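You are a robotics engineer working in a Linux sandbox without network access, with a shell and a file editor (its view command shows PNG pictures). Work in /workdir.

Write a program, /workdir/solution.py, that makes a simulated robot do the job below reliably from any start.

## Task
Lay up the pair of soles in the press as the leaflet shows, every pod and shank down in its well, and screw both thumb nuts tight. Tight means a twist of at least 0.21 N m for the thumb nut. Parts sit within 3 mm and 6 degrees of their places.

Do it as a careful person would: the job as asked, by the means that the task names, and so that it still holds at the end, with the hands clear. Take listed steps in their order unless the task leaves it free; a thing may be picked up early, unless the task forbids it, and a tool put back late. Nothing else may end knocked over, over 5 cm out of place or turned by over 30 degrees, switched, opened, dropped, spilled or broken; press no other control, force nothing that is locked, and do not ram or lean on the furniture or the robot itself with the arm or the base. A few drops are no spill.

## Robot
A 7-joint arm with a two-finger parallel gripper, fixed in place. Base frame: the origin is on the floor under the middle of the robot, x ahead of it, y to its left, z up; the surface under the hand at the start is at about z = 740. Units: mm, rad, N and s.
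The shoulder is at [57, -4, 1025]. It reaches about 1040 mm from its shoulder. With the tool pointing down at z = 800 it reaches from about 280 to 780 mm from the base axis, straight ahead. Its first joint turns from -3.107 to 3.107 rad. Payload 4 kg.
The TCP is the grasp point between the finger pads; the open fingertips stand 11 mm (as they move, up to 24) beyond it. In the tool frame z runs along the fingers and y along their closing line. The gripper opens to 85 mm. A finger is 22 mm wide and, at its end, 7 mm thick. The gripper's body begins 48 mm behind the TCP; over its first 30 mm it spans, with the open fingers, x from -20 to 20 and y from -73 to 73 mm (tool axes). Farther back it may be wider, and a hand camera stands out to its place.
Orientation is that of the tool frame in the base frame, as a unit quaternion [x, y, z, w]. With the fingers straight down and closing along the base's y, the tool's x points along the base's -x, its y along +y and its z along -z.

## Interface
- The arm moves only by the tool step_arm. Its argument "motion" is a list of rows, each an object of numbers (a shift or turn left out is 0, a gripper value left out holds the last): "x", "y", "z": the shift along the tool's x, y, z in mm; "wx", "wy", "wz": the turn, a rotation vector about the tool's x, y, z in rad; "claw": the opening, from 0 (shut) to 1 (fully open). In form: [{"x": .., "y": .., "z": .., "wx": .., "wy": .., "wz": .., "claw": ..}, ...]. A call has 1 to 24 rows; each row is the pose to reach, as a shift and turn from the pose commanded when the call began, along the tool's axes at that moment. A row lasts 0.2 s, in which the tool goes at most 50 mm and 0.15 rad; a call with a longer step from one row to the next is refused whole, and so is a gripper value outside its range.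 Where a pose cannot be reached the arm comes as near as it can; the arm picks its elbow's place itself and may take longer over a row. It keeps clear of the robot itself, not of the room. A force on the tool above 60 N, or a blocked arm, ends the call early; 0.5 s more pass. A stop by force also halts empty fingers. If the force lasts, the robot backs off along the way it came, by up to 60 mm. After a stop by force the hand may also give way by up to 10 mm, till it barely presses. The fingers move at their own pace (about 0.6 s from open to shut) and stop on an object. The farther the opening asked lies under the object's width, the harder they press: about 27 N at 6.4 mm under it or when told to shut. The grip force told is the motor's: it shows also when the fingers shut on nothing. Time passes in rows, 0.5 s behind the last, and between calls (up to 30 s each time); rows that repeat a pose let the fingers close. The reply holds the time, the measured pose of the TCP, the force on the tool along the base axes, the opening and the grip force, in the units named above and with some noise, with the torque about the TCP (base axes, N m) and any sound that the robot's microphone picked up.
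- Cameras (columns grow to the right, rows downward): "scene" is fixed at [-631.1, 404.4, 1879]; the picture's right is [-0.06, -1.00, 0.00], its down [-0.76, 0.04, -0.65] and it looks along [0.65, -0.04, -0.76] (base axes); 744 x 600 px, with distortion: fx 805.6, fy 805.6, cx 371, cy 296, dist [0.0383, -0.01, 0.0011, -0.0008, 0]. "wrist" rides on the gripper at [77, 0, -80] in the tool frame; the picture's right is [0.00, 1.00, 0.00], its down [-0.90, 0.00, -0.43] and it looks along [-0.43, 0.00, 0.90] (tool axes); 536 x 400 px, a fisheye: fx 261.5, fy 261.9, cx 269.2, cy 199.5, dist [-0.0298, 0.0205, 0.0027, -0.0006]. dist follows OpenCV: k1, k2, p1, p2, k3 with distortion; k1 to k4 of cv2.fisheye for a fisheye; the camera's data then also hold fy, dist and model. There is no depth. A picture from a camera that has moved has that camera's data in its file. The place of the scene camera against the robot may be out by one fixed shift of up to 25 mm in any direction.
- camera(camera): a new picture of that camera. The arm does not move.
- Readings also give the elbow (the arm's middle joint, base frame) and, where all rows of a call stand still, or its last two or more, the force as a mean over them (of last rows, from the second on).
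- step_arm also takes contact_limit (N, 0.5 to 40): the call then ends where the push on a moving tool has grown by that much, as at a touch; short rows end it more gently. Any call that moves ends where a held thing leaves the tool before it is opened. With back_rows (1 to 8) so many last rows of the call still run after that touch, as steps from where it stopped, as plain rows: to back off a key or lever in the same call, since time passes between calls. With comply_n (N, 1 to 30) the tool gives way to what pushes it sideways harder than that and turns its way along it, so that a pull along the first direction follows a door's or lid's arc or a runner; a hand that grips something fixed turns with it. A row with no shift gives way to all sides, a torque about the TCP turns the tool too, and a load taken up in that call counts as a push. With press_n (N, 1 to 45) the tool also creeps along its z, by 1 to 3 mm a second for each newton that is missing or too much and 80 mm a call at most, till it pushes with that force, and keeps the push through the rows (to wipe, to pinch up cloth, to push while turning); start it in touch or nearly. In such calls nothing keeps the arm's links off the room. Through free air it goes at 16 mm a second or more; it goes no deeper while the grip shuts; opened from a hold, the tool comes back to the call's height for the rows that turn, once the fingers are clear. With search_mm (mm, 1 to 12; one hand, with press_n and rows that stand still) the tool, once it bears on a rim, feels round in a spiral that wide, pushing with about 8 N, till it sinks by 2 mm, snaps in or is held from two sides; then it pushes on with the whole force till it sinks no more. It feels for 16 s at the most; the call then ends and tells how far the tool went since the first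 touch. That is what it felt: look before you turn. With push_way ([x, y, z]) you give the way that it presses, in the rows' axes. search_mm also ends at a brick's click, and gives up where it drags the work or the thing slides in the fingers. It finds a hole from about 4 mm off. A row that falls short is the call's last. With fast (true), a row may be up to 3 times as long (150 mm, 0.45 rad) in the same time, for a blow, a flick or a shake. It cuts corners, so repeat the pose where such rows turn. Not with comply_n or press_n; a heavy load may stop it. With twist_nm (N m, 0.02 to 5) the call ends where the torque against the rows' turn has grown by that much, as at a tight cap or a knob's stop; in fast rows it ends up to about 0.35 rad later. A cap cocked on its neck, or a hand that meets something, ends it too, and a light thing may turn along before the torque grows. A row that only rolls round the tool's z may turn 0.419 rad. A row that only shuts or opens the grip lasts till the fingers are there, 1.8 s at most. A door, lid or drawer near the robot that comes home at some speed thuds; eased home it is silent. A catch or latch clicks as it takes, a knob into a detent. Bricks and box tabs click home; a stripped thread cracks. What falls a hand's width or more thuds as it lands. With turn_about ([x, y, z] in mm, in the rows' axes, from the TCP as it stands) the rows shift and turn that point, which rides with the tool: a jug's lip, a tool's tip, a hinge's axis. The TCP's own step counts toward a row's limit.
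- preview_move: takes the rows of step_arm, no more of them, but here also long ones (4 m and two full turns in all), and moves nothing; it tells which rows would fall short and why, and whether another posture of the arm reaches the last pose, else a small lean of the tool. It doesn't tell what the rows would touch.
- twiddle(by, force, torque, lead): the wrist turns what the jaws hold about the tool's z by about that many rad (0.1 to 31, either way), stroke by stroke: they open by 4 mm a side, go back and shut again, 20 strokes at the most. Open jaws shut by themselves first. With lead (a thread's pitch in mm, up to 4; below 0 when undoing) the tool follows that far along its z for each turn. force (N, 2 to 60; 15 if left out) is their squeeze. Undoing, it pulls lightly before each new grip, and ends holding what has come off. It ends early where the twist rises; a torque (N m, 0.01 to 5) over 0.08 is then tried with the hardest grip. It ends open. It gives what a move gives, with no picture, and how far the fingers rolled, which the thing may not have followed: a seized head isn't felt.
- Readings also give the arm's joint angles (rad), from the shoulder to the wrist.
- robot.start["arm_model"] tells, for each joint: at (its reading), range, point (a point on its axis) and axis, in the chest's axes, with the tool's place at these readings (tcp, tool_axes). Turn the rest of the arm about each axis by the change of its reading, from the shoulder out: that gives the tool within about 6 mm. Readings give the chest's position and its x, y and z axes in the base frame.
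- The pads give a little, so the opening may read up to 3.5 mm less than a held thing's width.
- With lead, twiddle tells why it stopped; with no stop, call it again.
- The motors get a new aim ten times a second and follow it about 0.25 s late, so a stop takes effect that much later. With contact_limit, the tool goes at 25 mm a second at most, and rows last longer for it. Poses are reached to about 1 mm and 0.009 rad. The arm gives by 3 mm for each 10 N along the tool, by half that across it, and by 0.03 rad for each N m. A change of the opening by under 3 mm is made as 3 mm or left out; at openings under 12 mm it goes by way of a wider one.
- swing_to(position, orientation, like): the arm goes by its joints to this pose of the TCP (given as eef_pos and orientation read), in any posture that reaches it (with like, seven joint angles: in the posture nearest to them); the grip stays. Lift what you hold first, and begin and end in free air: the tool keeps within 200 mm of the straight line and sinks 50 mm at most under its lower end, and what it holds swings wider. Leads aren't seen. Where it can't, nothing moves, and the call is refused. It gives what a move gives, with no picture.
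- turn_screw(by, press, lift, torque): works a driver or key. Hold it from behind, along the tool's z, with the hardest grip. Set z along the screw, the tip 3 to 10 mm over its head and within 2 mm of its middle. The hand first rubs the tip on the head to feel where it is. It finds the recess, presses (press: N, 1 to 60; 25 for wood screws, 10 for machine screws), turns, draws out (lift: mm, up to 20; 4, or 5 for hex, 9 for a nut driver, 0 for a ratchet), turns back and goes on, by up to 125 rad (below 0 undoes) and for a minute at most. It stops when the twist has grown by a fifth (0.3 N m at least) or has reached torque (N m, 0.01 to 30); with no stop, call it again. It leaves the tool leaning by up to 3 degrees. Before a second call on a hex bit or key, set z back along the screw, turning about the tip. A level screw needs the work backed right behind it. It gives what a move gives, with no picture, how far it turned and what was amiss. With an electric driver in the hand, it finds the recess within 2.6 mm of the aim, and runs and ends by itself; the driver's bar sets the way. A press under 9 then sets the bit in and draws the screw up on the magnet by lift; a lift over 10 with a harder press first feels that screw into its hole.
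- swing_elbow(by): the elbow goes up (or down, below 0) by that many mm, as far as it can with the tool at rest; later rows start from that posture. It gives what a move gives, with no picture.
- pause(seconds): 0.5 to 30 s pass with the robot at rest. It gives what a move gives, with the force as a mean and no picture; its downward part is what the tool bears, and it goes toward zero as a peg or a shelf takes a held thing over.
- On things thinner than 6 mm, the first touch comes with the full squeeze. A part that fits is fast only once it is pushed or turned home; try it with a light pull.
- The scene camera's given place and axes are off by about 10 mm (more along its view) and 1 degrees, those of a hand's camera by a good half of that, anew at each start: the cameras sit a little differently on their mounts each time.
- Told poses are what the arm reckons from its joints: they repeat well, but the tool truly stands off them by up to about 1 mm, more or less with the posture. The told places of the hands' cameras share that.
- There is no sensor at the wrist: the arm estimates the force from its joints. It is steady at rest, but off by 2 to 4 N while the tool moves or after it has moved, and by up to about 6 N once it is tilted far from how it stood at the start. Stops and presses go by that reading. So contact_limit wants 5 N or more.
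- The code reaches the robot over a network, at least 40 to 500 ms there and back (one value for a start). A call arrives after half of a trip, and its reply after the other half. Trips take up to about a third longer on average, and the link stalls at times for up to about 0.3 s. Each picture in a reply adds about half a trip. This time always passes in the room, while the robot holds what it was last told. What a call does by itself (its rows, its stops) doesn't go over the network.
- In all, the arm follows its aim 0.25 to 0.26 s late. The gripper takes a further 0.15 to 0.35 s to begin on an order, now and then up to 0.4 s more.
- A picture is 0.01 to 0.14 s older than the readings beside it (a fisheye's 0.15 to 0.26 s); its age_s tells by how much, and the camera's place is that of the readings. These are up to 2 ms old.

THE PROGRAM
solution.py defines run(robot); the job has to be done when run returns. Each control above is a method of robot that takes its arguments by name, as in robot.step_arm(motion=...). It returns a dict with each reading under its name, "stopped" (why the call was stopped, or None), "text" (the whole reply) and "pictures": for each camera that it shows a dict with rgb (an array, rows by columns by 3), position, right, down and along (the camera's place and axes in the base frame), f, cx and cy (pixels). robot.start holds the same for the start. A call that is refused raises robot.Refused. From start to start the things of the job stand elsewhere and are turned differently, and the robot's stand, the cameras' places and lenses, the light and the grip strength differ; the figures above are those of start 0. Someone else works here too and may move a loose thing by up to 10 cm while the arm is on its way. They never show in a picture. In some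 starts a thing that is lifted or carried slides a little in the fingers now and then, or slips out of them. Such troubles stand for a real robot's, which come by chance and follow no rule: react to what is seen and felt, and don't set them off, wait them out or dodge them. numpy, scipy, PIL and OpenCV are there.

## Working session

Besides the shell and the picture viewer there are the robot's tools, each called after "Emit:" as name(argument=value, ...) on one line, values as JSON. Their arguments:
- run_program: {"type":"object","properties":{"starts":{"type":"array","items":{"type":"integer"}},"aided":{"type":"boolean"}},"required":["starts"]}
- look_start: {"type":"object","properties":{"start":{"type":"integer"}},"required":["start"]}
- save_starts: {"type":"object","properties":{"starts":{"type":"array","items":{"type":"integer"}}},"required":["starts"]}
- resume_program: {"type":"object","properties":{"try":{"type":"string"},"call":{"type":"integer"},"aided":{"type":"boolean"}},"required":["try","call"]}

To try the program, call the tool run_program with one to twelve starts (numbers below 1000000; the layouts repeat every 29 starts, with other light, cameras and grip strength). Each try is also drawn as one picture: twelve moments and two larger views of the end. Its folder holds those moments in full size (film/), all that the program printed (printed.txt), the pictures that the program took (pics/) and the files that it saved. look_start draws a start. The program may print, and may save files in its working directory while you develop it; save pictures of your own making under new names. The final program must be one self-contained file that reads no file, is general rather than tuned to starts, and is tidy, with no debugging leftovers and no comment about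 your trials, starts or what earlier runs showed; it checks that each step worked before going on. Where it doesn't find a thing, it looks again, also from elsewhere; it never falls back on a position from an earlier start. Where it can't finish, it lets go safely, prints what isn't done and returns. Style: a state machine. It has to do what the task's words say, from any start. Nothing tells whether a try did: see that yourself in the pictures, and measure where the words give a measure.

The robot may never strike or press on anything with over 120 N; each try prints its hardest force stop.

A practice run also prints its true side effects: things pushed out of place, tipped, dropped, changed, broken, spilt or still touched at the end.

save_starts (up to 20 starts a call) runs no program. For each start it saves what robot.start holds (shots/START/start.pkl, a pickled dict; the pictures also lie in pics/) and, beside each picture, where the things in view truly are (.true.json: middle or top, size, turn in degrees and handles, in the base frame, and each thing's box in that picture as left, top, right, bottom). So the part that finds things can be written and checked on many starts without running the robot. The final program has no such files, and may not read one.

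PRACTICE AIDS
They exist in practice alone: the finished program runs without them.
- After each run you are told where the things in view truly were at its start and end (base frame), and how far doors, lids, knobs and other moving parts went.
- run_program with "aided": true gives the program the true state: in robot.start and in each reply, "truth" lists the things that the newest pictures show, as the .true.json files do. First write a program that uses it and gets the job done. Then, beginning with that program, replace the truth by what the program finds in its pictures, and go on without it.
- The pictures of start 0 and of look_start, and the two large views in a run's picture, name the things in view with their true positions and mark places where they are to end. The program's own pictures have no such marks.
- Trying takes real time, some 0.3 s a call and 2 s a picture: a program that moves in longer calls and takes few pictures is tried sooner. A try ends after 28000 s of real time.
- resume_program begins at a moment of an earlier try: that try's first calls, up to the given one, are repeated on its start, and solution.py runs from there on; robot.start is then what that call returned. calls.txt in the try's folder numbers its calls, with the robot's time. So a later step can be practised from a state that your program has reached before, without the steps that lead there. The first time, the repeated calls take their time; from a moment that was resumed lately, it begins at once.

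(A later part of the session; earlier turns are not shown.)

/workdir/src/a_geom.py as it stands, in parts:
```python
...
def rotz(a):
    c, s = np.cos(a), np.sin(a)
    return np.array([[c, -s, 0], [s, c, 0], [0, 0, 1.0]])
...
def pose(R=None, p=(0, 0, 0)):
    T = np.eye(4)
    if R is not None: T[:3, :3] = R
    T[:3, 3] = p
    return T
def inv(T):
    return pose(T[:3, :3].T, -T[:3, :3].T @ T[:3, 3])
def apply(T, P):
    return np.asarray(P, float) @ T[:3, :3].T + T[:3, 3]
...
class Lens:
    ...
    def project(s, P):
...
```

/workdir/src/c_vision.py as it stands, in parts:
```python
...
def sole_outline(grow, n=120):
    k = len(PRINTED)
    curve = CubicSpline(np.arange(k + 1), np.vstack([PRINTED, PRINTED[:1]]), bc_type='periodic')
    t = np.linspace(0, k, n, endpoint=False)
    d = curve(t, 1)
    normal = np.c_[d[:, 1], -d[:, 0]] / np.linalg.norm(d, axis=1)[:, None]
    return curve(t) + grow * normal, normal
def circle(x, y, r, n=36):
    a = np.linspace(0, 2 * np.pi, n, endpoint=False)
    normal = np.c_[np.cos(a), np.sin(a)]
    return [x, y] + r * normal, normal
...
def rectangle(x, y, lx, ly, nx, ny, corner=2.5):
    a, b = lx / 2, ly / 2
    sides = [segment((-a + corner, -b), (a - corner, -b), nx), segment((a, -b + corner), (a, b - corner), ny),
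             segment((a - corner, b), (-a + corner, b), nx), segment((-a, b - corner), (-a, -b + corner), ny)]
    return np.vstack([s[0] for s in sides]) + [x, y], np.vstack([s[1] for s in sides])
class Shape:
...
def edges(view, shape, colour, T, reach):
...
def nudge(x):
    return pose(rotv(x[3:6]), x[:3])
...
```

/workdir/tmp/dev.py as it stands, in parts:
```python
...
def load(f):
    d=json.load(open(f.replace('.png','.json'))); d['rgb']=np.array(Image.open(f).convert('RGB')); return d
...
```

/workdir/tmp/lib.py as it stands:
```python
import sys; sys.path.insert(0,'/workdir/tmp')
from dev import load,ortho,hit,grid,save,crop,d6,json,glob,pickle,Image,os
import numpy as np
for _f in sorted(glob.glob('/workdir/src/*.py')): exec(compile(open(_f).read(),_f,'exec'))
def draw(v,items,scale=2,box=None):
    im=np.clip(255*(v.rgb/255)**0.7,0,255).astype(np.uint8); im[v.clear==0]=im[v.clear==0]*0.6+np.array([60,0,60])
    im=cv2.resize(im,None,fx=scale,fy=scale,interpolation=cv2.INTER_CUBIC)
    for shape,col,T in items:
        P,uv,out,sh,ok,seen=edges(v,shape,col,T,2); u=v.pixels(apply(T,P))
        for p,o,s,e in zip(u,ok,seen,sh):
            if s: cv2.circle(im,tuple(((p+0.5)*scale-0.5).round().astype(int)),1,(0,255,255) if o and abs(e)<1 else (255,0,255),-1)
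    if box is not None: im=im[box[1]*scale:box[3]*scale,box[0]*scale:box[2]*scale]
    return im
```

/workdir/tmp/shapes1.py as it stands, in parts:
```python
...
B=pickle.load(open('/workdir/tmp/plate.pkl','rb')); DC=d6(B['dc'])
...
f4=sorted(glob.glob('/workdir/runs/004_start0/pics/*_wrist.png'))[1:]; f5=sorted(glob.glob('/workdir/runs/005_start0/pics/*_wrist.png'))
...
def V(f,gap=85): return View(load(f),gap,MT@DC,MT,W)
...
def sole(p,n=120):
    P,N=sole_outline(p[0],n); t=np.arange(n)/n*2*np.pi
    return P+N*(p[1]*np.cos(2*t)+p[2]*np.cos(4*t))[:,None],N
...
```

View /workdir/tmp/a.png

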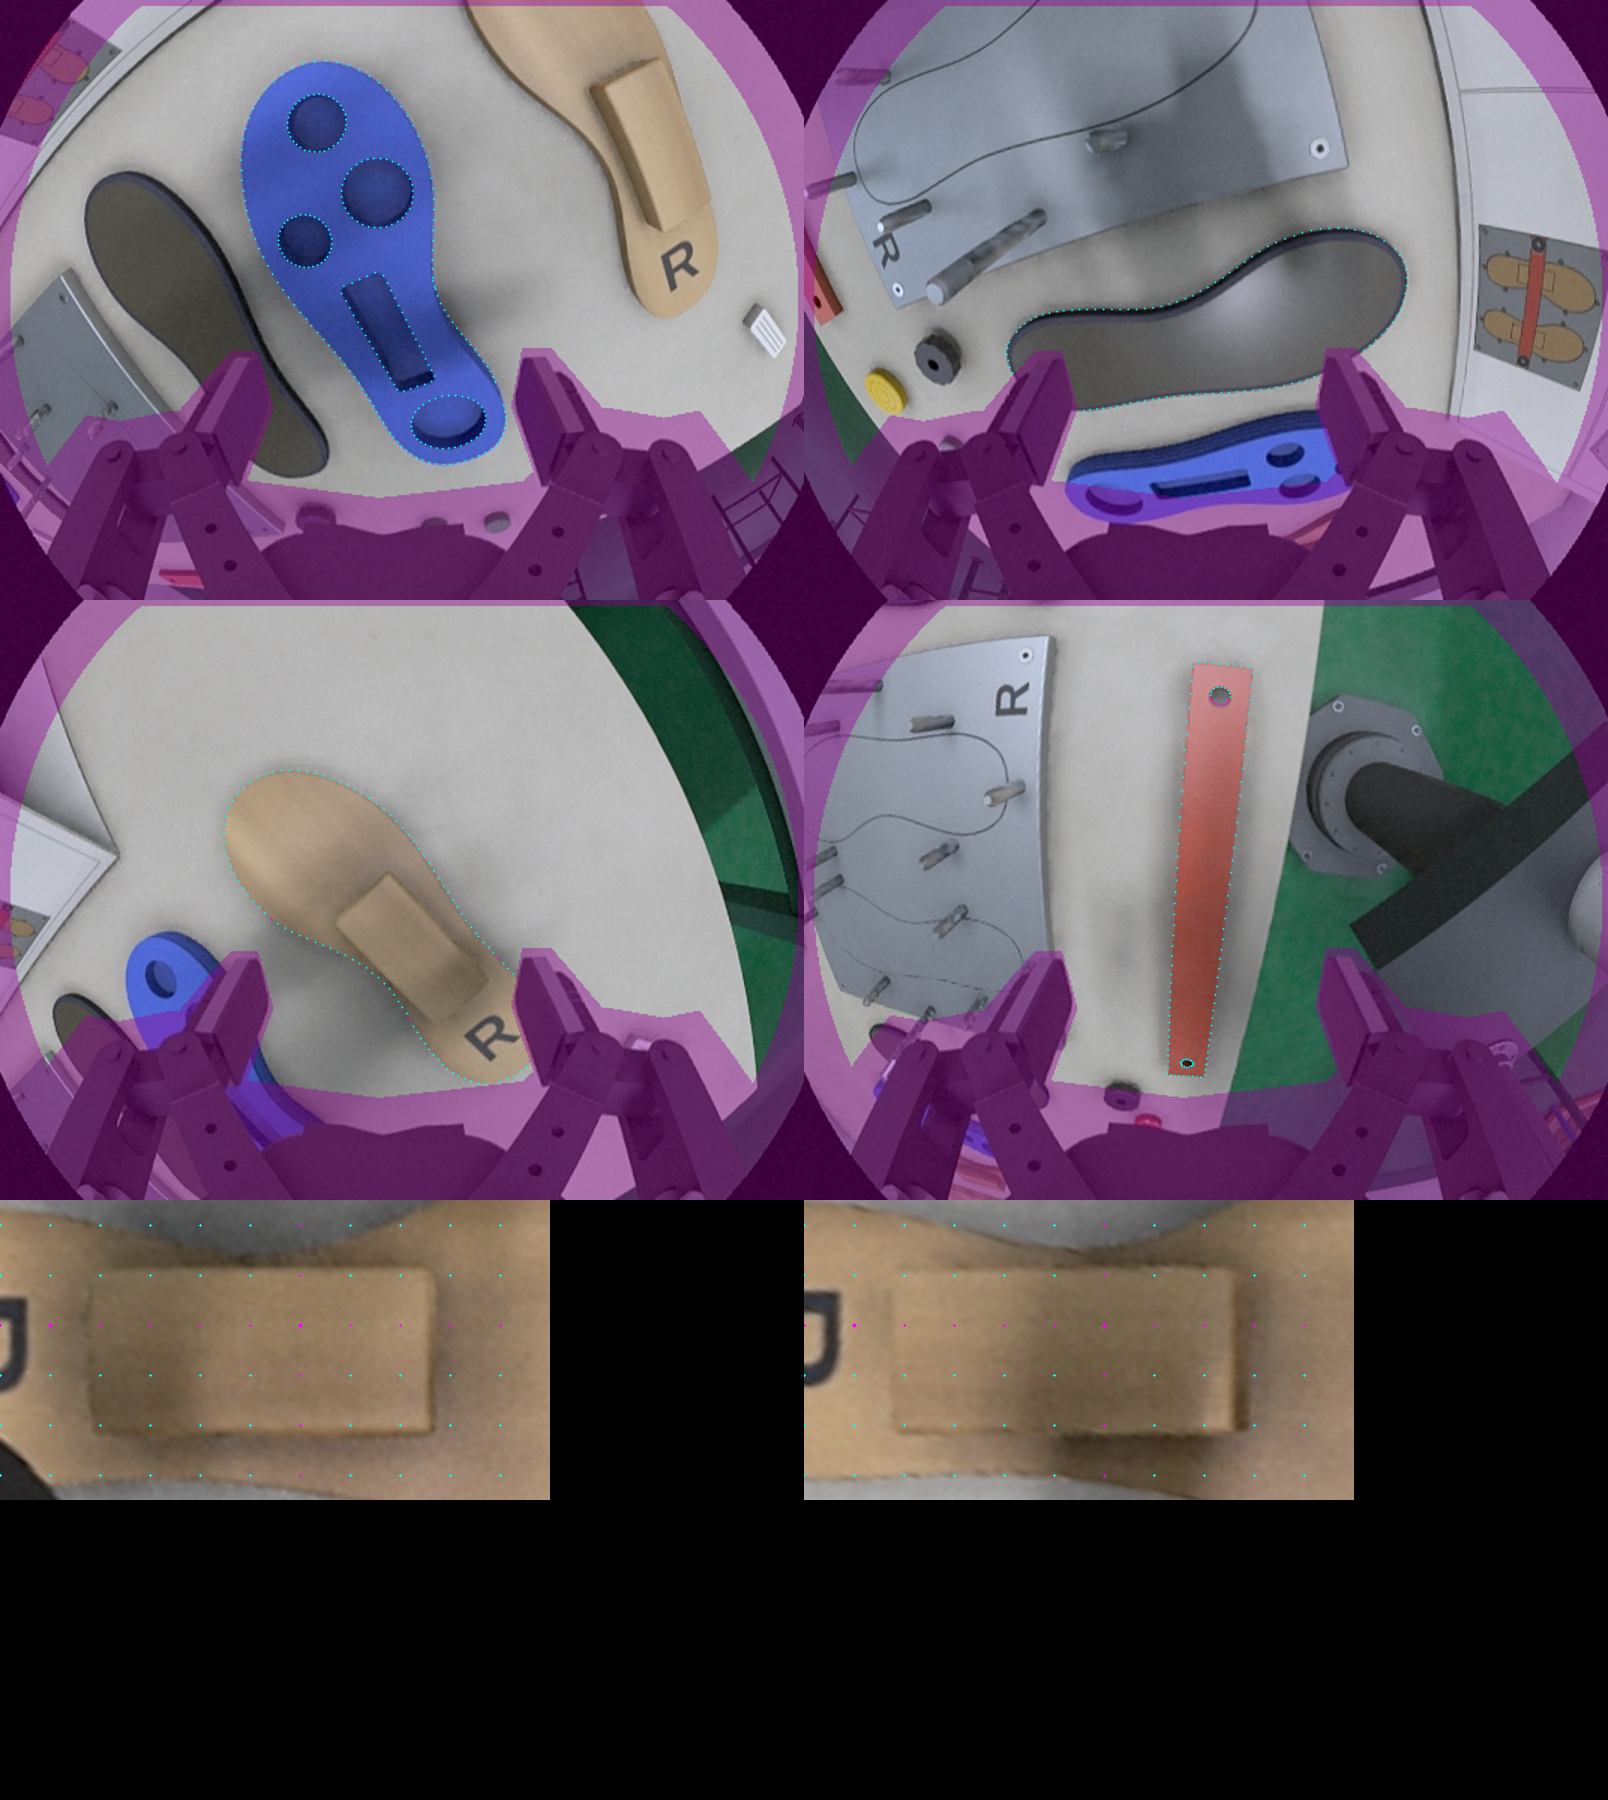

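```bash
cd /workdir/tmp && cat > ba2.py <<'EOF'
from shapes1 import *
Tp=pose(rotz(B['pp'][3]),B['pp'][:3])@pose(None,[1.7,0,0])
def plate(p):
    P,N=sole_outline(0,160); P=(P+[0,54.75])*p[0]
    return Shape([((P,N),LINE,0,0),((P*[1,-1],N*[1,-1]),LINE,0,0)])
def mid(p,side=1): return Shape([(sole(p),WALL,17,p[3]),(circle(*p[4:7]),RIM,17,0),(rectangle(*p[7:11],16,5),RIM,17,0),(circle(*p[11:14]),RIM,17,0),(circle(*p[14:17]),RIM,17,0),(circle(*p[17:20]),RIM,17,0)],side)
pm=np.array([1.7,-0.12,-0.03,15.2,-72.41,1.04,19.57,-11.97,6.02,60.7,19.37,47.44,-15.75,13.63,42.43,18.92,11.11,82.13,-6.84,11.16])
f3=sorted(glob.glob('/workdir/runs/003_start0/pics/*_wrist.png'))[2:]
vs=[V(f) for f in f3+f4[:38]+f5[16:35]]
objs=[(plate,'dark',Tp),(mid,'blue',pose(rotz(np.radians(44.35)),[662.5,227.3,740])),(lambda p:mid(p,-1),'blue',pose(rotz(np.radians(29.4)),[241,705,740]))]
obs=[]
for i,v in enumerate(vs):
    for k,(mk,col,T) in enumerate(objs):
        sh=mk([1] if k==0 else pm); c=apply(inv(v.T),T[:3,3])
        if c[2]<0.55*np.linalg.norm(c) or np.linalg.norm(c)>400: continue
        f=fit([v],sh,col,T,(2,2,2,.01,.01,.01),(5,3,2))
        if f.seen<0.3 or f.match<0.75: continue
        P,uv,out,_,ok,_=edges(v,sh,col,f.T,2); obs.append((i,k,P[:,2]<sh.P[:,2]-1e-6,uv,out,ok))
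n=len(vs); print(n,len(obs))
from scipy.sparse import lil_matrix
def res(x,kw,parts=False):
    dc,s,p,po,k,e=x[:6],x[6:7],x[7:27],x[27:36].reshape(3,3),x[36:42],x[42:].reshape(n,6)
    l=Lens(load.cache); l.fx*=1+k[0]; l.fy*=1+k[0]+k[4]; l.cx+=k[1]; l.cy+=k[2]; l.k=l.k+[k[3],k[5],0,0]
    shs=[plate(s),mid(p),mid(p,-1)]; r=[]
    for i,j,low,uv,out,ok in obs:
        Q=shs[j].P.copy(); Q[:,2]-=shs[j].drop*low
        M=inv(vs[i].tool@nudge(e[i])@MT@nudge(dc))@objs[j][2]@nudge([po[j,0],po[j,1],0,0,0,po[j,2]])
        r.append(((l.project(apply(M,Q))-uv)*out).sum(1)[ok])
    r=np.concatenate(r)
    if parts: return r
    r=r/0.4; r=np.sign(r)*np.sqrt(2*np.log1p(r*r/2))
    return np.r_[r,(e/[.4,.4,.4,.0006,.0006,.0006]).ravel(),k*kw,(np.ptp(sole(p)[0][:,0])-214)*kw[0]*0+(np.ptp(sole(p)[0][:,0])-214)*LW]
load.cache=load(f4[0])
x=np.r_[B['dc'],1,pm,np.zeros(9+6+6*n)]
rows=np.concatenate([np.full(o[5].sum(),o[0]) for o in obs]+[np.repeat(np.arange(n),6),np.full(7,-1)])
def gn(x,kw):
    for it in range(6):
        r=res(x,kw); J=np.zeros((len(r),len(x)))
        for j in range(42):
            d=np.zeros(len(x)); d[j]=1e-5; J[:,j]=(res(x+d,kw)-r)/1e-5
        for j in range(6):
            d=np.zeros(len(x)); d[42+j::6]=1e-5; c=(res(x+d,kw)-r)/1e-5; m=np.where(rows>=0)[0]; J[m,42+6*rows[m]+j]=c[m]
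        x=x-np.linalg.solve(J.T@J+1e-9*np.eye(len(x)),J.T@r)
    return x
for LW,kw in [(0,np.full(6,1e5)),(50,np.full(6,1e5)),(0,np.array([50,.3,.3,50,100,50])),(50,np.array([50,.3,.3,50,100,50]))]:
    x=gn(x,kw); e=x[42:].reshape(n,6)
    print('cost',(res(x,kw)**2).sum().round(),'dc',x[:3],x[3:6]*1e3,'s',x[6].round(4),'len',np.ptp(sole(x[7:27])[0],axis=0),'k',x[36:42]*[1e3,1,1,1e3,1e3,1e3],'e',e.std(0)*[1,1,1,1e3,1e3,1e3],np.median(np.abs(res(x,kw,True))).round(3))
    print('  ',x[7:27].round(2),x[27:36])
EOF
time python3 ba2.py
```

```text
62 69
cost 12964.0 dc [ 4.18   2.796 -8.121] [-5.238  7.456  9.256] s 1.0043 len [212.74   77.471] k [-0.004  0.    -0.    -0.007 -0.003 -0.007] e [0.722 0.591 0.528 0.585 0.481 0.476] 0.108
   [  1.88   0.11   0.05  16.23 -72.77   1.01  19.67 -12.01   5.99  60.97  19.47  47.69 -15.92  13.67  42.72  18.94  11.14  82.56  -6.97  11.14] [-0.04  -0.091  0.005  0.107  0.65   0.005 -0.162  1.99   0.008]
cost 13771.0 dc [ 4.243  2.805 -8.759] [-5.161  7.679  9.113] s 1.0067 len [213.932  77.712] k [-0.004  0.    -0.    -0.008 -0.004 -0.008] e [0.839 0.871 0.745 0.555 0.491 0.476] 0.106
   [  2.14   0.33   0.18  16.19 -73.13   0.97  19.77 -12.08   5.99  61.26  19.57  47.91 -16.02  13.73  42.9   19.    11.19  82.94  -7.02  11.19] [-0.023  0.199  0.005  0.236  0.068  0.005 -0.279  2.577  0.008]
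cost 14047.0 dc [ 4.212  2.743 -7.36 ] [-3.064  9.129  8.984] s 1.0034 len [212.735  77.462] k [-1.411  0.397 -0.528 -1.113 -0.724  0.369] e [0.851 0.838 0.769 0.661 0.403 0.485] 0.103
   [  1.87   0.11   0.06  16.23 -72.77   1.01  19.68 -12.03   6.    60.96  19.48  47.66 -15.91  13.67  42.68  18.95  11.14  82.53  -6.96  11.15] [-0.121 -0.064  0.005  0.153  0.929  0.006 -0.109  2.124  0.008]
cost 13934.0 dc [ 4.254  2.712 -8.284] [-2.871 10.405  8.915] s 1.0059 len [213.943  77.729] k [-0.283  0.689 -0.673 -1.79  -0.765  0.299] e [0.86  0.878 0.78  0.628 0.428 0.48 ] 0.104
   [  2.15   0.33   0.17  16.23 -73.14   0.97  19.77 -12.1    5.99  61.26  19.58  47.89 -16.02  13.74  42.87  19.02  11.19  82.94  -7.01  11.2 ] [-0.093  0.144  0.005  0.29   0.211  0.006 -0.257  2.767  0.009]
real	0m11.111s
user	0m14.040s
sys	0m0.487s
```

```bash
cd /workdir && ls -la . src tmp runs && cat src/a_geom.py src/b_arm.py
```

```text
.:
total 44
drwxr-xr-x  8 agent agent 4096 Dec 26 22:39 .
drwxr-xr-x 22 root  root  4096 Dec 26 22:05 ..
drwxr-xr-x  2 agent agent 4096 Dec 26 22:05 pics
drwxr-xr-x  9 agent agent 4096 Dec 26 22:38 runs
drwxr-xr-x 31 agent agent 4096 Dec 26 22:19 shots
-rw-r--r--  1 agent agent 4960 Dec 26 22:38 solution.py
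drwxr-xr-x  2 agent agent 4096 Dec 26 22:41 src
drwxr-xr-x  3 agent agent 4096 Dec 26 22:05 start0
drwxr-xr-x  2 agent agent 4096 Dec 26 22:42 tmp

runs:
total 36
drwxr-xr-x 9 agent agent 4096 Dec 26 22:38 .
drwxr-xr-x 8 agent agent 4096 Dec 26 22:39 ..
drwxr-xr-x 4 agent agent 4096 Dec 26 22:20 003_start0
drwxr-xr-x 4 agent agent 4096 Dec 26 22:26 004_start0
drwxr-xr-x 4 agent agent 4096 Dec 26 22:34 005_start0
drwxr-xr-x 4 agent agent 4096 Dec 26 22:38 006_start13
drwxr-xr-x 4 agent agent 4096 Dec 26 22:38 006_start2
drwxr-xr-x 4 agent agent 4096 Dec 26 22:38 006_start21
drwxr-xr-x 4 agent agent 4096 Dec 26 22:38 006_start8

src:
total 28
drwxr-xr-x 2 agent agent 4096 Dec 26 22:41 .
drwxr-xr-x 8 agent agent 4096 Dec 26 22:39 ..
-rw-r--r-- 1 agent agent 2150 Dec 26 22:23 a_geom.py
-rw-r--r-- 1 agent agent 2586 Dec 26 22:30 b_arm.py
-rw-r--r-- 1 agent agent 8535 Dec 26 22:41 c_vision.py

tmp:
total 22740
drwxr-xr-x 2 agent agent    4096 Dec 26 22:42 .
drwxr-xr-x 8 agent agent    4096 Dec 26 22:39 ..
-rw-r--r-- 1 agent agent 2340619 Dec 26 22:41 a.png
-rw-r--r-- 1 agent agent 1489249 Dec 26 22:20 b.png
-rw-r--r-- 1 agent agent    3067 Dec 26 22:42 ba2.py
-rw-r--r-- 1 agent agent    4436 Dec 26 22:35 ba_plate.py
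-rw-r--r-- 1 agent agent    1850 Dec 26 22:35 dev.py
-rw-r--r-- 1 agent agent    2233 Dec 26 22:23 exp1.py
-rw-r--r-- 1 agent agent    2342 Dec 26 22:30 exp2.py
-rw-r--r-- 1 agent agent     224 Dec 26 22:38 exp3.py
-rw-r--r-- 1 agent agent 1022218 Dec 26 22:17 leaf0.png
-rw-r--r-- 1 agent agent     833 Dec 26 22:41 lib.py
-rw-r--r-- 1 agent agent     463 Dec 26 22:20 mont.py
-rw-r--r-- 1 agent agent   13496 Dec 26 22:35 plate.pkl
-rw-r--r-- 1 agent agent 3467943 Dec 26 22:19 sc_a.png
-rw-r--r-- 1 agent agent 2584590 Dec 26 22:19 sc_b.png
-rw-r--r-- 1 agent agent 2478388 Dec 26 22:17 scenes0.png
-rw-r--r-- 1 agent agent 2399538 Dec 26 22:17 scenes12.png
-rw-r--r-- 1 agent agent 2427252 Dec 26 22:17 scenes16.png
-rw-r--r-- 1 agent agent 2635064 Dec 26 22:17 scenes4.png
-rw-r--r-- 1 agent agent 2351493 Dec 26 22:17 scenes8.png
-rw-r--r-- 1 agent agent    3996 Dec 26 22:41 shapes1.py
import numpy as np, cv2
from scipy.spatial.transform import Rotation as Rot
TABLE = 740.0
def rotz(a):
    c, s = np.cos(a), np.sin(a)
    return np.array([[c, -s, 0], [s, c, 0], [0, 0, 1.0]])
def rotv(v):
    return Rot.from_rotvec(np.asarray(v, float)).as_matrix()
def logr(R):
    return Rot.from_matrix(R).as_rotvec()
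def wrap(a):
    return (a + np.pi) % (2 * np.pi) - np.pi
def pose(R=None, p=(0, 0, 0)):
    T = np.eye(4)
    if R is not None: T[:3, :3] = R
    T[:3, 3] = p
    return T
def inv(T):
    return pose(T[:3, :3].T, -T[:3, :3].T @ T[:3, 3])
def apply(T, P):
    return np.asarray(P, float) @ T[:3, :3].T + T[:3, 3]
def down(heading, tilt=0.0):
    """tool x toward heading; tilt>0 leans the fingers toward +x"""
    return rotz(heading) @ rotv([0, -tilt, 0]) @ np.diag([1.0, -1.0, -1.0])
class Lens:
    def __init__(s, d):
        s.fx, s.fy, s.cx, s.cy = d['f'], d.get('fy', d['f']), d['cx'], d['cy']
        s.k = np.array(d['dist'], float); s.fish = d.get('model') == 'fisheye'
    def project(s, P):
        x, y, z = P[..., 0], P[..., 1], P[..., 2]
        if s.fish:
            r = np.hypot(x, y) + 1e-9; t = np.arctan2(r, z); t2 = t * t
            g = t * (1 + t2 * (s.k[0] + t2 * (s.k[1] + t2 * (s.k[2] + t2 * s.k[3])))) / r
            a, b = x * g, y * g
        else:
            x, y = x / z, y / z; r2 = x * x + y * y
            k1, k2, p1, p2, k3 = s.k; g = 1 + r2 * (k1 + r2 * (k2 + r2 * k3))
            a = x * g + 2 * p1 * x * y + p2 * (r2 + 2 * x * x); b = y * g + p1 * (r2 + 2 * y * y) + 2 * p2 * x * y
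        return np.stack([s.fx * a + s.cx, s.fy * b + s.cy], -1)
    def rays(s, uv):
        uv = np.asarray(uv, float)
        a, b = (uv[..., 0] - s.cx) / s.fx, (uv[..., 1] - s.cy) / s.fy
        d = np.hypot(a, b) + 1e-12; t = d.copy()
        for _ in range(8):
            t2 = t * t
            t = d / (1 + t2 * (s.k[0] + t2 * (s.k[1] + t2 * (s.k[2] + t2 * s.k[3]))))
        return np.stack([a / d * np.sin(t), b / d * np.sin(t), np.cos(t)], -1)
def cam_pose(d):
    R = np.array([d['right'], d['down'], d['along']], float).T
    U, _, V = np.linalg.svd(R)
    return pose(U @ V, d['position'])
J1 = np.array([60.0, 0.0])
def hdg(T):
    y = T[:3, 1]
    return np.arctan2(y[0], -y[1])
def tilt_of(T):
    h = hdg(T)
    return np.arctan2(T[0, 2] * np.cos(h) + T[1, 2] * np.sin(h), -T[2, 2])
def azim(p):
    return np.arctan2(p[1] - J1[1], p[0] - J1[0])
class Arm:
    def __init__(s, robot):
        s.robot = robot; s.take(robot.start); s.cmd = s.T.copy(); s.claw = 1.0
    def take(s, r):
        s.r = r
        s.T = pose(Rot.from_quat(r['orientation']).as_matrix(), r['eef_pos'])
        s.q = np.array(r['joint angles']); s.gap = r['finger_gap']; s.force = np.array(r['contact_force'])
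        return r
    def rows(s, poses, claws=None, **kw):
        B = inv(s.cmd); rows = []
        for i, T in enumerate(poses):
            D = B @ T
            row = dict(zip(('x', 'y', 'z', 'wx', 'wy', 'wz'), map(float, np.r_[D[:3, 3], logr(D[:3, :3])])))
            if claws is not None and claws[i] is not None: row['claw'] = float(claws[i])
            rows.append(row)
        r = s.take(s.robot.step_arm(motion=rows, **kw))
        E = inv(poses[-1]) @ s.T
        off = np.linalg.norm(E[:3, 3]) > 2.5 or np.linalg.norm(logr(E[:3, :3])) > 0.015
        s.cmd = s.T.copy() if r['stopped'] or off else poses[-1].copy()
        return r
    def follow(s, poses, **kw):
        for i in range(0, len(poses), 20):
            r = s.rows(poses[i:i + 20], **kw)
            if r['stopped']: break
        return r
    def line(s, T, step=40.0, hold=0, **kw):
        A = s.cmd; w = logr(A[:3, :3].T @ T[:3, :3]); d = T[:3, 3] - A[:3, 3]
        n = max(1, int(np.ceil(max(np.linalg.norm(d) / step, np.linalg.norm(w) / 0.14))))
        return s.follow([pose(A[:3, :3] @ rotv(w * k / n), A[:3, 3] + d * k / n) for k in range(1, n + 1)] + [T] * hold, **kw)
    def roll(s):
        a = hdg(s.cmd) - azim(s.cmd[:3, 3])
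        return s.q[6] + wrap(a - s.q[6])
    def travel(s, p, roll, tilt=0.0, hold=1):
        p0 = s.cmd[:3, 3]; p = np.asarray(p, float)
        a = np.array([np.linalg.norm(p0[:2] - J1), azim(p0), p0[2], s.roll(), tilt_of(s.cmd)])
        b = np.array([np.linalg.norm(p[:2] - J1), azim(p), p[2], roll, tilt])
        def at(t):
            r, az, z, ro, ti = a + (b - a) * t
            return pose(down(az + ro, ti), [J1[0] + r * np.cos(az), J1[1] + r * np.sin(az), z])
        d = b - a
        n = int(np.ceil(max(np.linalg.norm([d[0], d[1] * max(a[0], b[0]), d[2]]) / 46, np.hypot(d[1] + d[3], d[4]) / 0.135, 1)))
        return s.follow([at(k / n) for k in range(1, n + 1)] + [at(1)] * hold)
    def grip(s, gap):
        return s.rows([s.cmd], [gap / 85.0])
```

```bash
cd /workdir && cat src/c_vision.py && cat tmp/dev.py tmp/lib.py tmp/mont.py
```

```text
from scipy.interpolate import CubicSpline
from scipy.ndimage import gaussian_filter1d
from scipy.optimize import least_squares
WALL, RIM, LINE = 0, 1, 2
PRINTED = np.array([
    (-104.3, -1.2), (-99.9, -15.6), (-87.4, -24.3), (-72.4, -27.1), (-57.1, -25.8), (-42.1, -22.5), (-27.2, -18.8),
    (-12.0, -17.0), (3.2, -18.9), (17.7, -24.0), (31.6, -30.4), (46.1, -35.4), (61.4, -37.0), (76.6, -35.2),
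    (90.7, -29.4), (101.5, -18.6), (104.1, -3.7), (99.1, 10.6), (88.5, 21.6), (75.1, 29.1), (60.6, 34.2), (45.5, 36.6),
    (30.2, 36.6), (14.9, 34.8), (-0.2, 32.2), (-15.4, 30.0), (-30.7, 28.9), (-46.1, 29.3), (-61.4, 29.8),
    (-76.8, 29.1), (-91.3, 24.5), (-102.1, 13.9)])
def sole_outline(grow, n=120):
    k = len(PRINTED)
    curve = CubicSpline(np.arange(k + 1), np.vstack([PRINTED, PRINTED[:1]]), bc_type='periodic')
    t = np.linspace(0, k, n, endpoint=False)
    d = curve(t, 1)
    normal = np.c_[d[:, 1], -d[:, 0]] / np.linalg.norm(d, axis=1)[:, None]
    return curve(t) + grow * normal, normal
def circle(x, y, r, n=36):
    a = np.linspace(0, 2 * np.pi, n, endpoint=False)
    normal = np.c_[np.cos(a), np.sin(a)]
    return [x, y] + r * normal, normal
def segment(a, b, n):
    a, b = np.array(a, float), np.array(b, float)
    d = (b - a) / np.linalg.norm(b - a)
    return np.linspace(a, b, n), np.tile([d[1], -d[0]], (n, 1))
def rectangle(x, y, lx, ly, nx, ny, corner=2.5):
    a, b = lx / 2, ly / 2
    sides = [segment((-a + corner, -b), (a - corner, -b), nx), segment((a, -b + corner), (a, b - corner), ny),
             segment((a - corner, b), (-a + corner, b), nx), segment((-a, b - corner), (-a, -b + corner), ny)]
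    return np.vstack([s[0] for s in sides]) + [x, y], np.vstack([s[1] for s in sides])
class Shape:
    def __init__(s, curves, side=1):
        s.P = np.vstack([np.c_[c[0] * [1, side], np.full(len(c[0]), z)] for c, _, z, _ in curves])
        s.N = np.vstack([np.c_[c[1] * [1, side], np.zeros(len(c[0]))] for c, _, _, _ in curves])
        s.sort = np.concatenate([np.full(len(c[0]), k) for c, k, _, _ in curves])
        s.drop = np.concatenate([np.full(len(c[0]), d) for c, _, _, d in curves])
        s.curve = np.concatenate([np.full(len(c[0][0]), i) for i, c in enumerate(curves)])
def tip_reach(gap):
    return np.sqrt(57.5 ** 2 - (gap / 2 - 5.5) ** 2) - 33.0
def ramp(x, lo, hi):
    return np.clip((x - lo) / (hi - lo), 0, 1)
def sample(img, uv, how=cv2.INTER_LINEAR):
    uv = uv.astype(np.float32)
    return cv2.remap(img, uv[..., 0], uv[..., 1], how)
def table_colour(pic):
    lg = np.log(cv2.GaussianBlur(pic['rgb'][:230].astype(np.float32), (0, 0), 1.5) + 4)
    a, b, light = lg[..., 0] - lg[..., 1], lg[..., 2] - lg[..., 1], lg.mean(2)
    lit = light > np.percentile(light, 90) - 0.6
    H, ea, eb = np.histogram2d(a[lit], b[lit], bins=60, range=[[-0.2, 0.4], [-0.45, 0.15]])
    i, j = np.unravel_index(cv2.GaussianBlur(H, (0, 0), 1.5).argmax(), H.shape)
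    near = lit & (np.hypot(a - ea[i], b - eb[j]) < 0.04)
    return np.exp([np.median(a[near]), 0, np.median(b[near])])
class View:
    def __init__(s, pic, gap, mount, told_mount, white):
        s.lens = Lens(pic)
        s.tool = cam_pose(pic) @ inv(told_mount)
        s.T = s.tool @ mount
        s.rgb = (pic['rgb'] / white).astype(np.float32)
        lg = np.log(cv2.GaussianBlur(s.rgb, (0, 0), 0.7) + 6)
        s.a, s.b, s.light = lg[..., 0] - lg[..., 1], lg[..., 2] - lg[..., 1], np.log(s.rgb.mean(2) + 6)
        s.clear = s.unmasked(gap, mount)
    def unmasked(s, gap, mount):
        clear = np.zeros(s.light.shape, np.uint8)
        cv2.circle(clear, (int(s.lens.cx), int(s.lens.cy)), int(s.lens.fx * 1.01), 1, -1)
        clear[:3] = clear[-3:] = clear[:, :3] = clear[:, -3:] = 0
        h, tip = gap / 2, tip_reach(gap)
        blocks = [(11.5, [(h, tip + .5), (h + 8.5, tip + .5), (h + 15, tip - 38), (h, tip - 38)]),
                  (15, [(h - 1, tip - 35), (h + 13, tip - 34), (h + 32, tip - 43), (h + 32, tip - 58), (h - 3, tip - 58)]),
                  (20.5, [(h - 3, tip - 47), (h + 33, tip - 46), (75, -85), (3, -85), (3, -66)]),
                  (22, [(0, -49), (25, -47), (40, -85), (0, -85)])]
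        for side in (1, -1):
            for half, profile in blocks:
                corners = np.array([(x, side * y, z) for x in (-half, half) for y, z in profile])
                uv = s.lens.project(apply(inv(mount), np.linspace(corners[:, None], corners[None], 4).reshape(-1, 3)))
                cv2.fillConvexPoly(clear, cv2.convexHull(uv.round().astype(np.int32)), 0)
        return cv2.erode(clear, np.ones((3, 3), np.uint8))
    def pixels(s, P):
        return s.lens.project(apply(inv(s.T), P))
    def tone(s, colour):
        a, b = s.a, s.b
        if colour == 'blue': return 0.6 * (b - a)
        if colour == 'wood': return 1.5 * (a - b)
        if colour == 'yellow': return np.minimum(-b, 1.2)
        if colour == 'red': return a - 0.3 * np.abs(b)
        if colour == 'green': return -a - 0.6 * b
        if colour == 'white': return s.light + np.where(b - a < 0.2, 3 * (b - a), 0.8 - (b - a))
        return -s.light
def edges(view, shape, colour, T, reach):
    M = inv(view.T) @ T
    eye = inv(M)[:3, 3]
    P = shape.P.copy()
    P[:, 2] -= shape.drop * (((eye - P) * shape.N).sum(1) > 0)
    uv = view.lens.project(apply(M, P))
    along = view.lens.project(apply(M, P + np.cross([0, 0, 1.0], shape.N))) - uv
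    along /= np.linalg.norm(along, axis=1)[:, None]
    out = np.c_[along[:, 1], -along[:, 0]]
    out *= np.sign(((view.lens.project(apply(M, P + shape.N)) - uv) * out).sum(1) + 1e-9)[:, None]
    steps = np.arange(-np.ceil(reach) - 3, np.ceil(reach) + 3.1, 0.5)
    strip = uv[:, None] + out[:, None] * steps[:, None]
    def profile(img):
        return sum(sample(img, strip + k * along[:, None], cv2.INTER_CUBIC) for k in (-1, 0, 1)) / 3
    light = profile(view.light)
    rise = 2 * gaussian_filter1d(light, 1.6, axis=1, order=1)
    score = np.where((shape.sort == LINE)[:, None], 8 * gaussian_filter1d(light, 1.8, axis=1, order=2), 1.5 * rise)
    sharp = score.copy()
    wall = shape.sort == WALL
    if wall.any():
        score[wall] = -2 * gaussian_filter1d(profile(view.tone(colour))[wall], 1.6, axis=1, order=1)
        sharp[wall] = np.linalg.norm(gaussian_filter1d(profile(view.rgb)[wall], 1.6, axis=1, order=1), axis=2)
    free = cv2.erode(sample(view.clear, strip, cv2.INTER_NEAREST), np.ones((1, 5), np.uint8)) > 0
    liking = np.minimum(score, 0.12 + 0.2 * (score - 0.12)) * np.exp(-0.5 * (steps / reach) ** 2) * free
    liking[:, 1:-1] *= (score[:, 1:-1] >= score[:, :-2]) & (score[:, 1:-1] >= score[:, 2:])
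    rows = np.arange(len(P))
    j = liking[:, 5:-5].argmax(1) + 5
    found = (score[rows, j] > 0.022) & (liking[rows, j] > 0)
    near = j[:, None] + np.arange(-3, 4)
    k = sharp[rows[:, None], near].argmax(1)
    peak = (k > 0) & (k < 6)
    j = np.where(peak, j + k - 3, j)
    lo, mid, hi = (np.where(peak, sharp[rows, j + d], score[rows, j + d]) for d in (-1, 0, 1))
    shift = steps[j] + 0.25 * np.clip((lo - hi) / np.minimum(lo - 2 * mid + hi, -1e-9), -1, 1)
    seen = free[:, len(steps) // 2]
    return P, uv + out * shift[:, None], out, shift, found & seen, seen
def nudge(x):
    return pose(rotv(x[3:6]), x[:3])
FLAT = (30, 30, 0, 0, 0, 0.5)
class Fit:
    pass
def fit(views, shape, colour, T0, slack=FLAT, reaches=(7, 4, 2.5, 2)):
    slack = np.array(slack, float)
    axes = np.diag(slack)[slack > 0]
    z = np.zeros(len(axes))
    for reach in reaches:
        marks = [edges(v, shape, colour, T0 @ nudge(z @ axes), reach) for v in views]
        def misses(z):
            T = T0 @ nudge(z @ axes)
            return np.concatenate([((v.pixels(apply(T, P[ok])) - uv[ok]) * out[ok]).sum(1)
                                   for v, (P, uv, out, _, ok, _) in zip(views, marks)])
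        J = np.array([(misses(z + 1e-4 * e) - misses(z)) / 1e-4 for e in np.eye(len(z))]).T
        for scale in np.geomspace(reach / 2, max(reach / 6, 0.4), 5):
            r = misses(z)
            w = 1 / (1 + (r / scale) ** 2) ** 1.5
            H = J.T @ (J * w[:, None]) + np.eye(len(z))
            z = z - np.linalg.solve(H, J.T @ (w * r) + z)
    f = Fit()
    f.T, f.step = T0 @ nudge(z @ axes), z @ axes
    f.doubt = np.sqrt(np.diag(np.linalg.inv(H))) @ axes
    marks = [edges(v, shape, colour, f.T, 2) for v in views]
    seen = sum(m[5].sum() for m in marks)
    f.seen = seen / (len(views) * len(shape.P))
    f.match = sum((m[4] & (np.abs(m[3]) < 1)).sum() for m in marks) / max(seen, 1)
    return f
import sys,json,glob,os
sys.path.insert(0,'/workdir/src')
from a_geom import *
from PIL import Image
np.set_printoptions(precision=3,suppress=True,linewidth=200)
def load(f):
    d=json.load(open(f.replace('.png','.json'))); d['rgb']=np.array(Image.open(f).convert('RGB')); return d
def ortho(d,Tc,Tf,xr,yr,z,res):
    L=Lens(d)
    X,Y=np.meshgrid(np.arange(xr[0],xr[1],res),np.arange(yr[1],yr[0],-res))
    P=apply(inv(Tc)@Tf,np.stack([X,Y,np.full_like(X,z)],-1))
    uv=L.project(P).astype(np.float32)
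    return cv2.remap(d['rgb'],uv[...,0],uv[...,1],cv2.INTER_CUBIC)
def hit(d,Tc,uv,z):
    r=Lens(d).rays(uv)@Tc[:3,:3].T
    return Tc[:3,3]+r*((z-Tc[2,3])/r[...,2])[...,None]
import pickle
def d6(x): return pose(rotv(x[3:6]),x[:3])
def grid(im,xr,yr,res,step=10):
    im=im.copy()
    for x in np.arange(np.ceil(xr[0]/step)*step,xr[1],step):
        for y in np.arange(np.ceil(yr[0]/step)*step,yr[1],step):
            c=(int(round((x-xr[0])/res)),int(round((yr[1]-y)/res)))
            cv2.circle(im,c,2 if (x%50==0 and y%50==0) else 1,(255,0,255) if (x==0 or y==0) else (0,255,255),-1)
    return im
def save(ims,cols,f='/workdir/tmp/a.png'):
    h=max(i.shape[0] for i in ims); w=max(i.shape[1] for i in ims); rows=(len(ims)+cols-1)//cols
    W=np.zeros((h*rows,w*cols,3),np.uint8)
    for k,i in enumerate(ims): W[(k//cols)*h:(k//cols)*h+i.shape[0],(k%cols)*w:(k%cols)*w+i.shape[1]]=i
    Image.fromarray(W).save(f)
def crop(d,T,P,half,n=300,gam=0.6):
    c=apply(inv(T),P); z=c/np.linalg.norm(c); up=T[:3,:3].T@[0,0,1.]
    x=np.cross(z,up); x/=np.linalg.norm(x); y=np.cross(z,x)
    a,b=np.meshgrid(np.linspace(-half,half,n),np.linspace(-half,half,n))
    uv=Lens(d).project(c+a[...,None]*x+b[...,None]*y).astype(np.float32)
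    im=cv2.remap(d['rgb'],uv[...,0],uv[...,1],cv2.INTER_CUBIC)
    return (255*(im/255.)**gam).astype(np.uint8)
import sys; sys.path.insert(0,'/workdir/tmp')
from dev import load,ortho,hit,grid,save,crop,d6,json,glob,pickle,Image,os
import numpy as np
for _f in sorted(glob.glob('/workdir/src/*.py')): exec(compile(open(_f).read(),_f,'exec'))
def draw(v,items,scale=2,box=None):
    im=np.clip(255*(v.rgb/255)**0.7,0,255).astype(np.uint8); im[v.clear==0]=im[v.clear==0]*0.6+np.array([60,0,60])
    im=cv2.resize(im,None,fx=scale,fy=scale,interpolation=cv2.INTER_CUBIC)
    for shape,col,T in items:
        P,uv,out,sh,ok,seen=edges(v,shape,col,T,2); u=v.pixels(apply(T,P))
        for p,o,s,e in zip(u,ok,seen,sh):
            if s: cv2.circle(im,tuple(((p+0.5)*scale-0.5).round().astype(int)),1,(0,255,255) if o and abs(e)<1 else (255,0,255),-1)
    if box is not None: im=im[box[1]*scale:box[3]*scale,box[0]*scale:box[2]*scale]
    return im
import sys
from PIL import Image
def mont(files,out,cols=2,scale=1.0):
    ims=[Image.open(f).convert('RGB') for f in files]
    w,h=int(ims[0].width*scale),int(ims[0].height*scale)
    rows=(len(ims)+cols-1)//cols
    W=Image.new('RGB',(w*cols,h*rows))
    for k,im in enumerate(ims): W.paste(im.resize((w,h),Image.LANCZOS),((k%cols)*w,(k//cols)*h))
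    W.save(out)
if __name__=='__main__':
    mont(sys.argv[4:],sys.argv[1],int(sys.argv[2]),float(sys.argv[3]))
```

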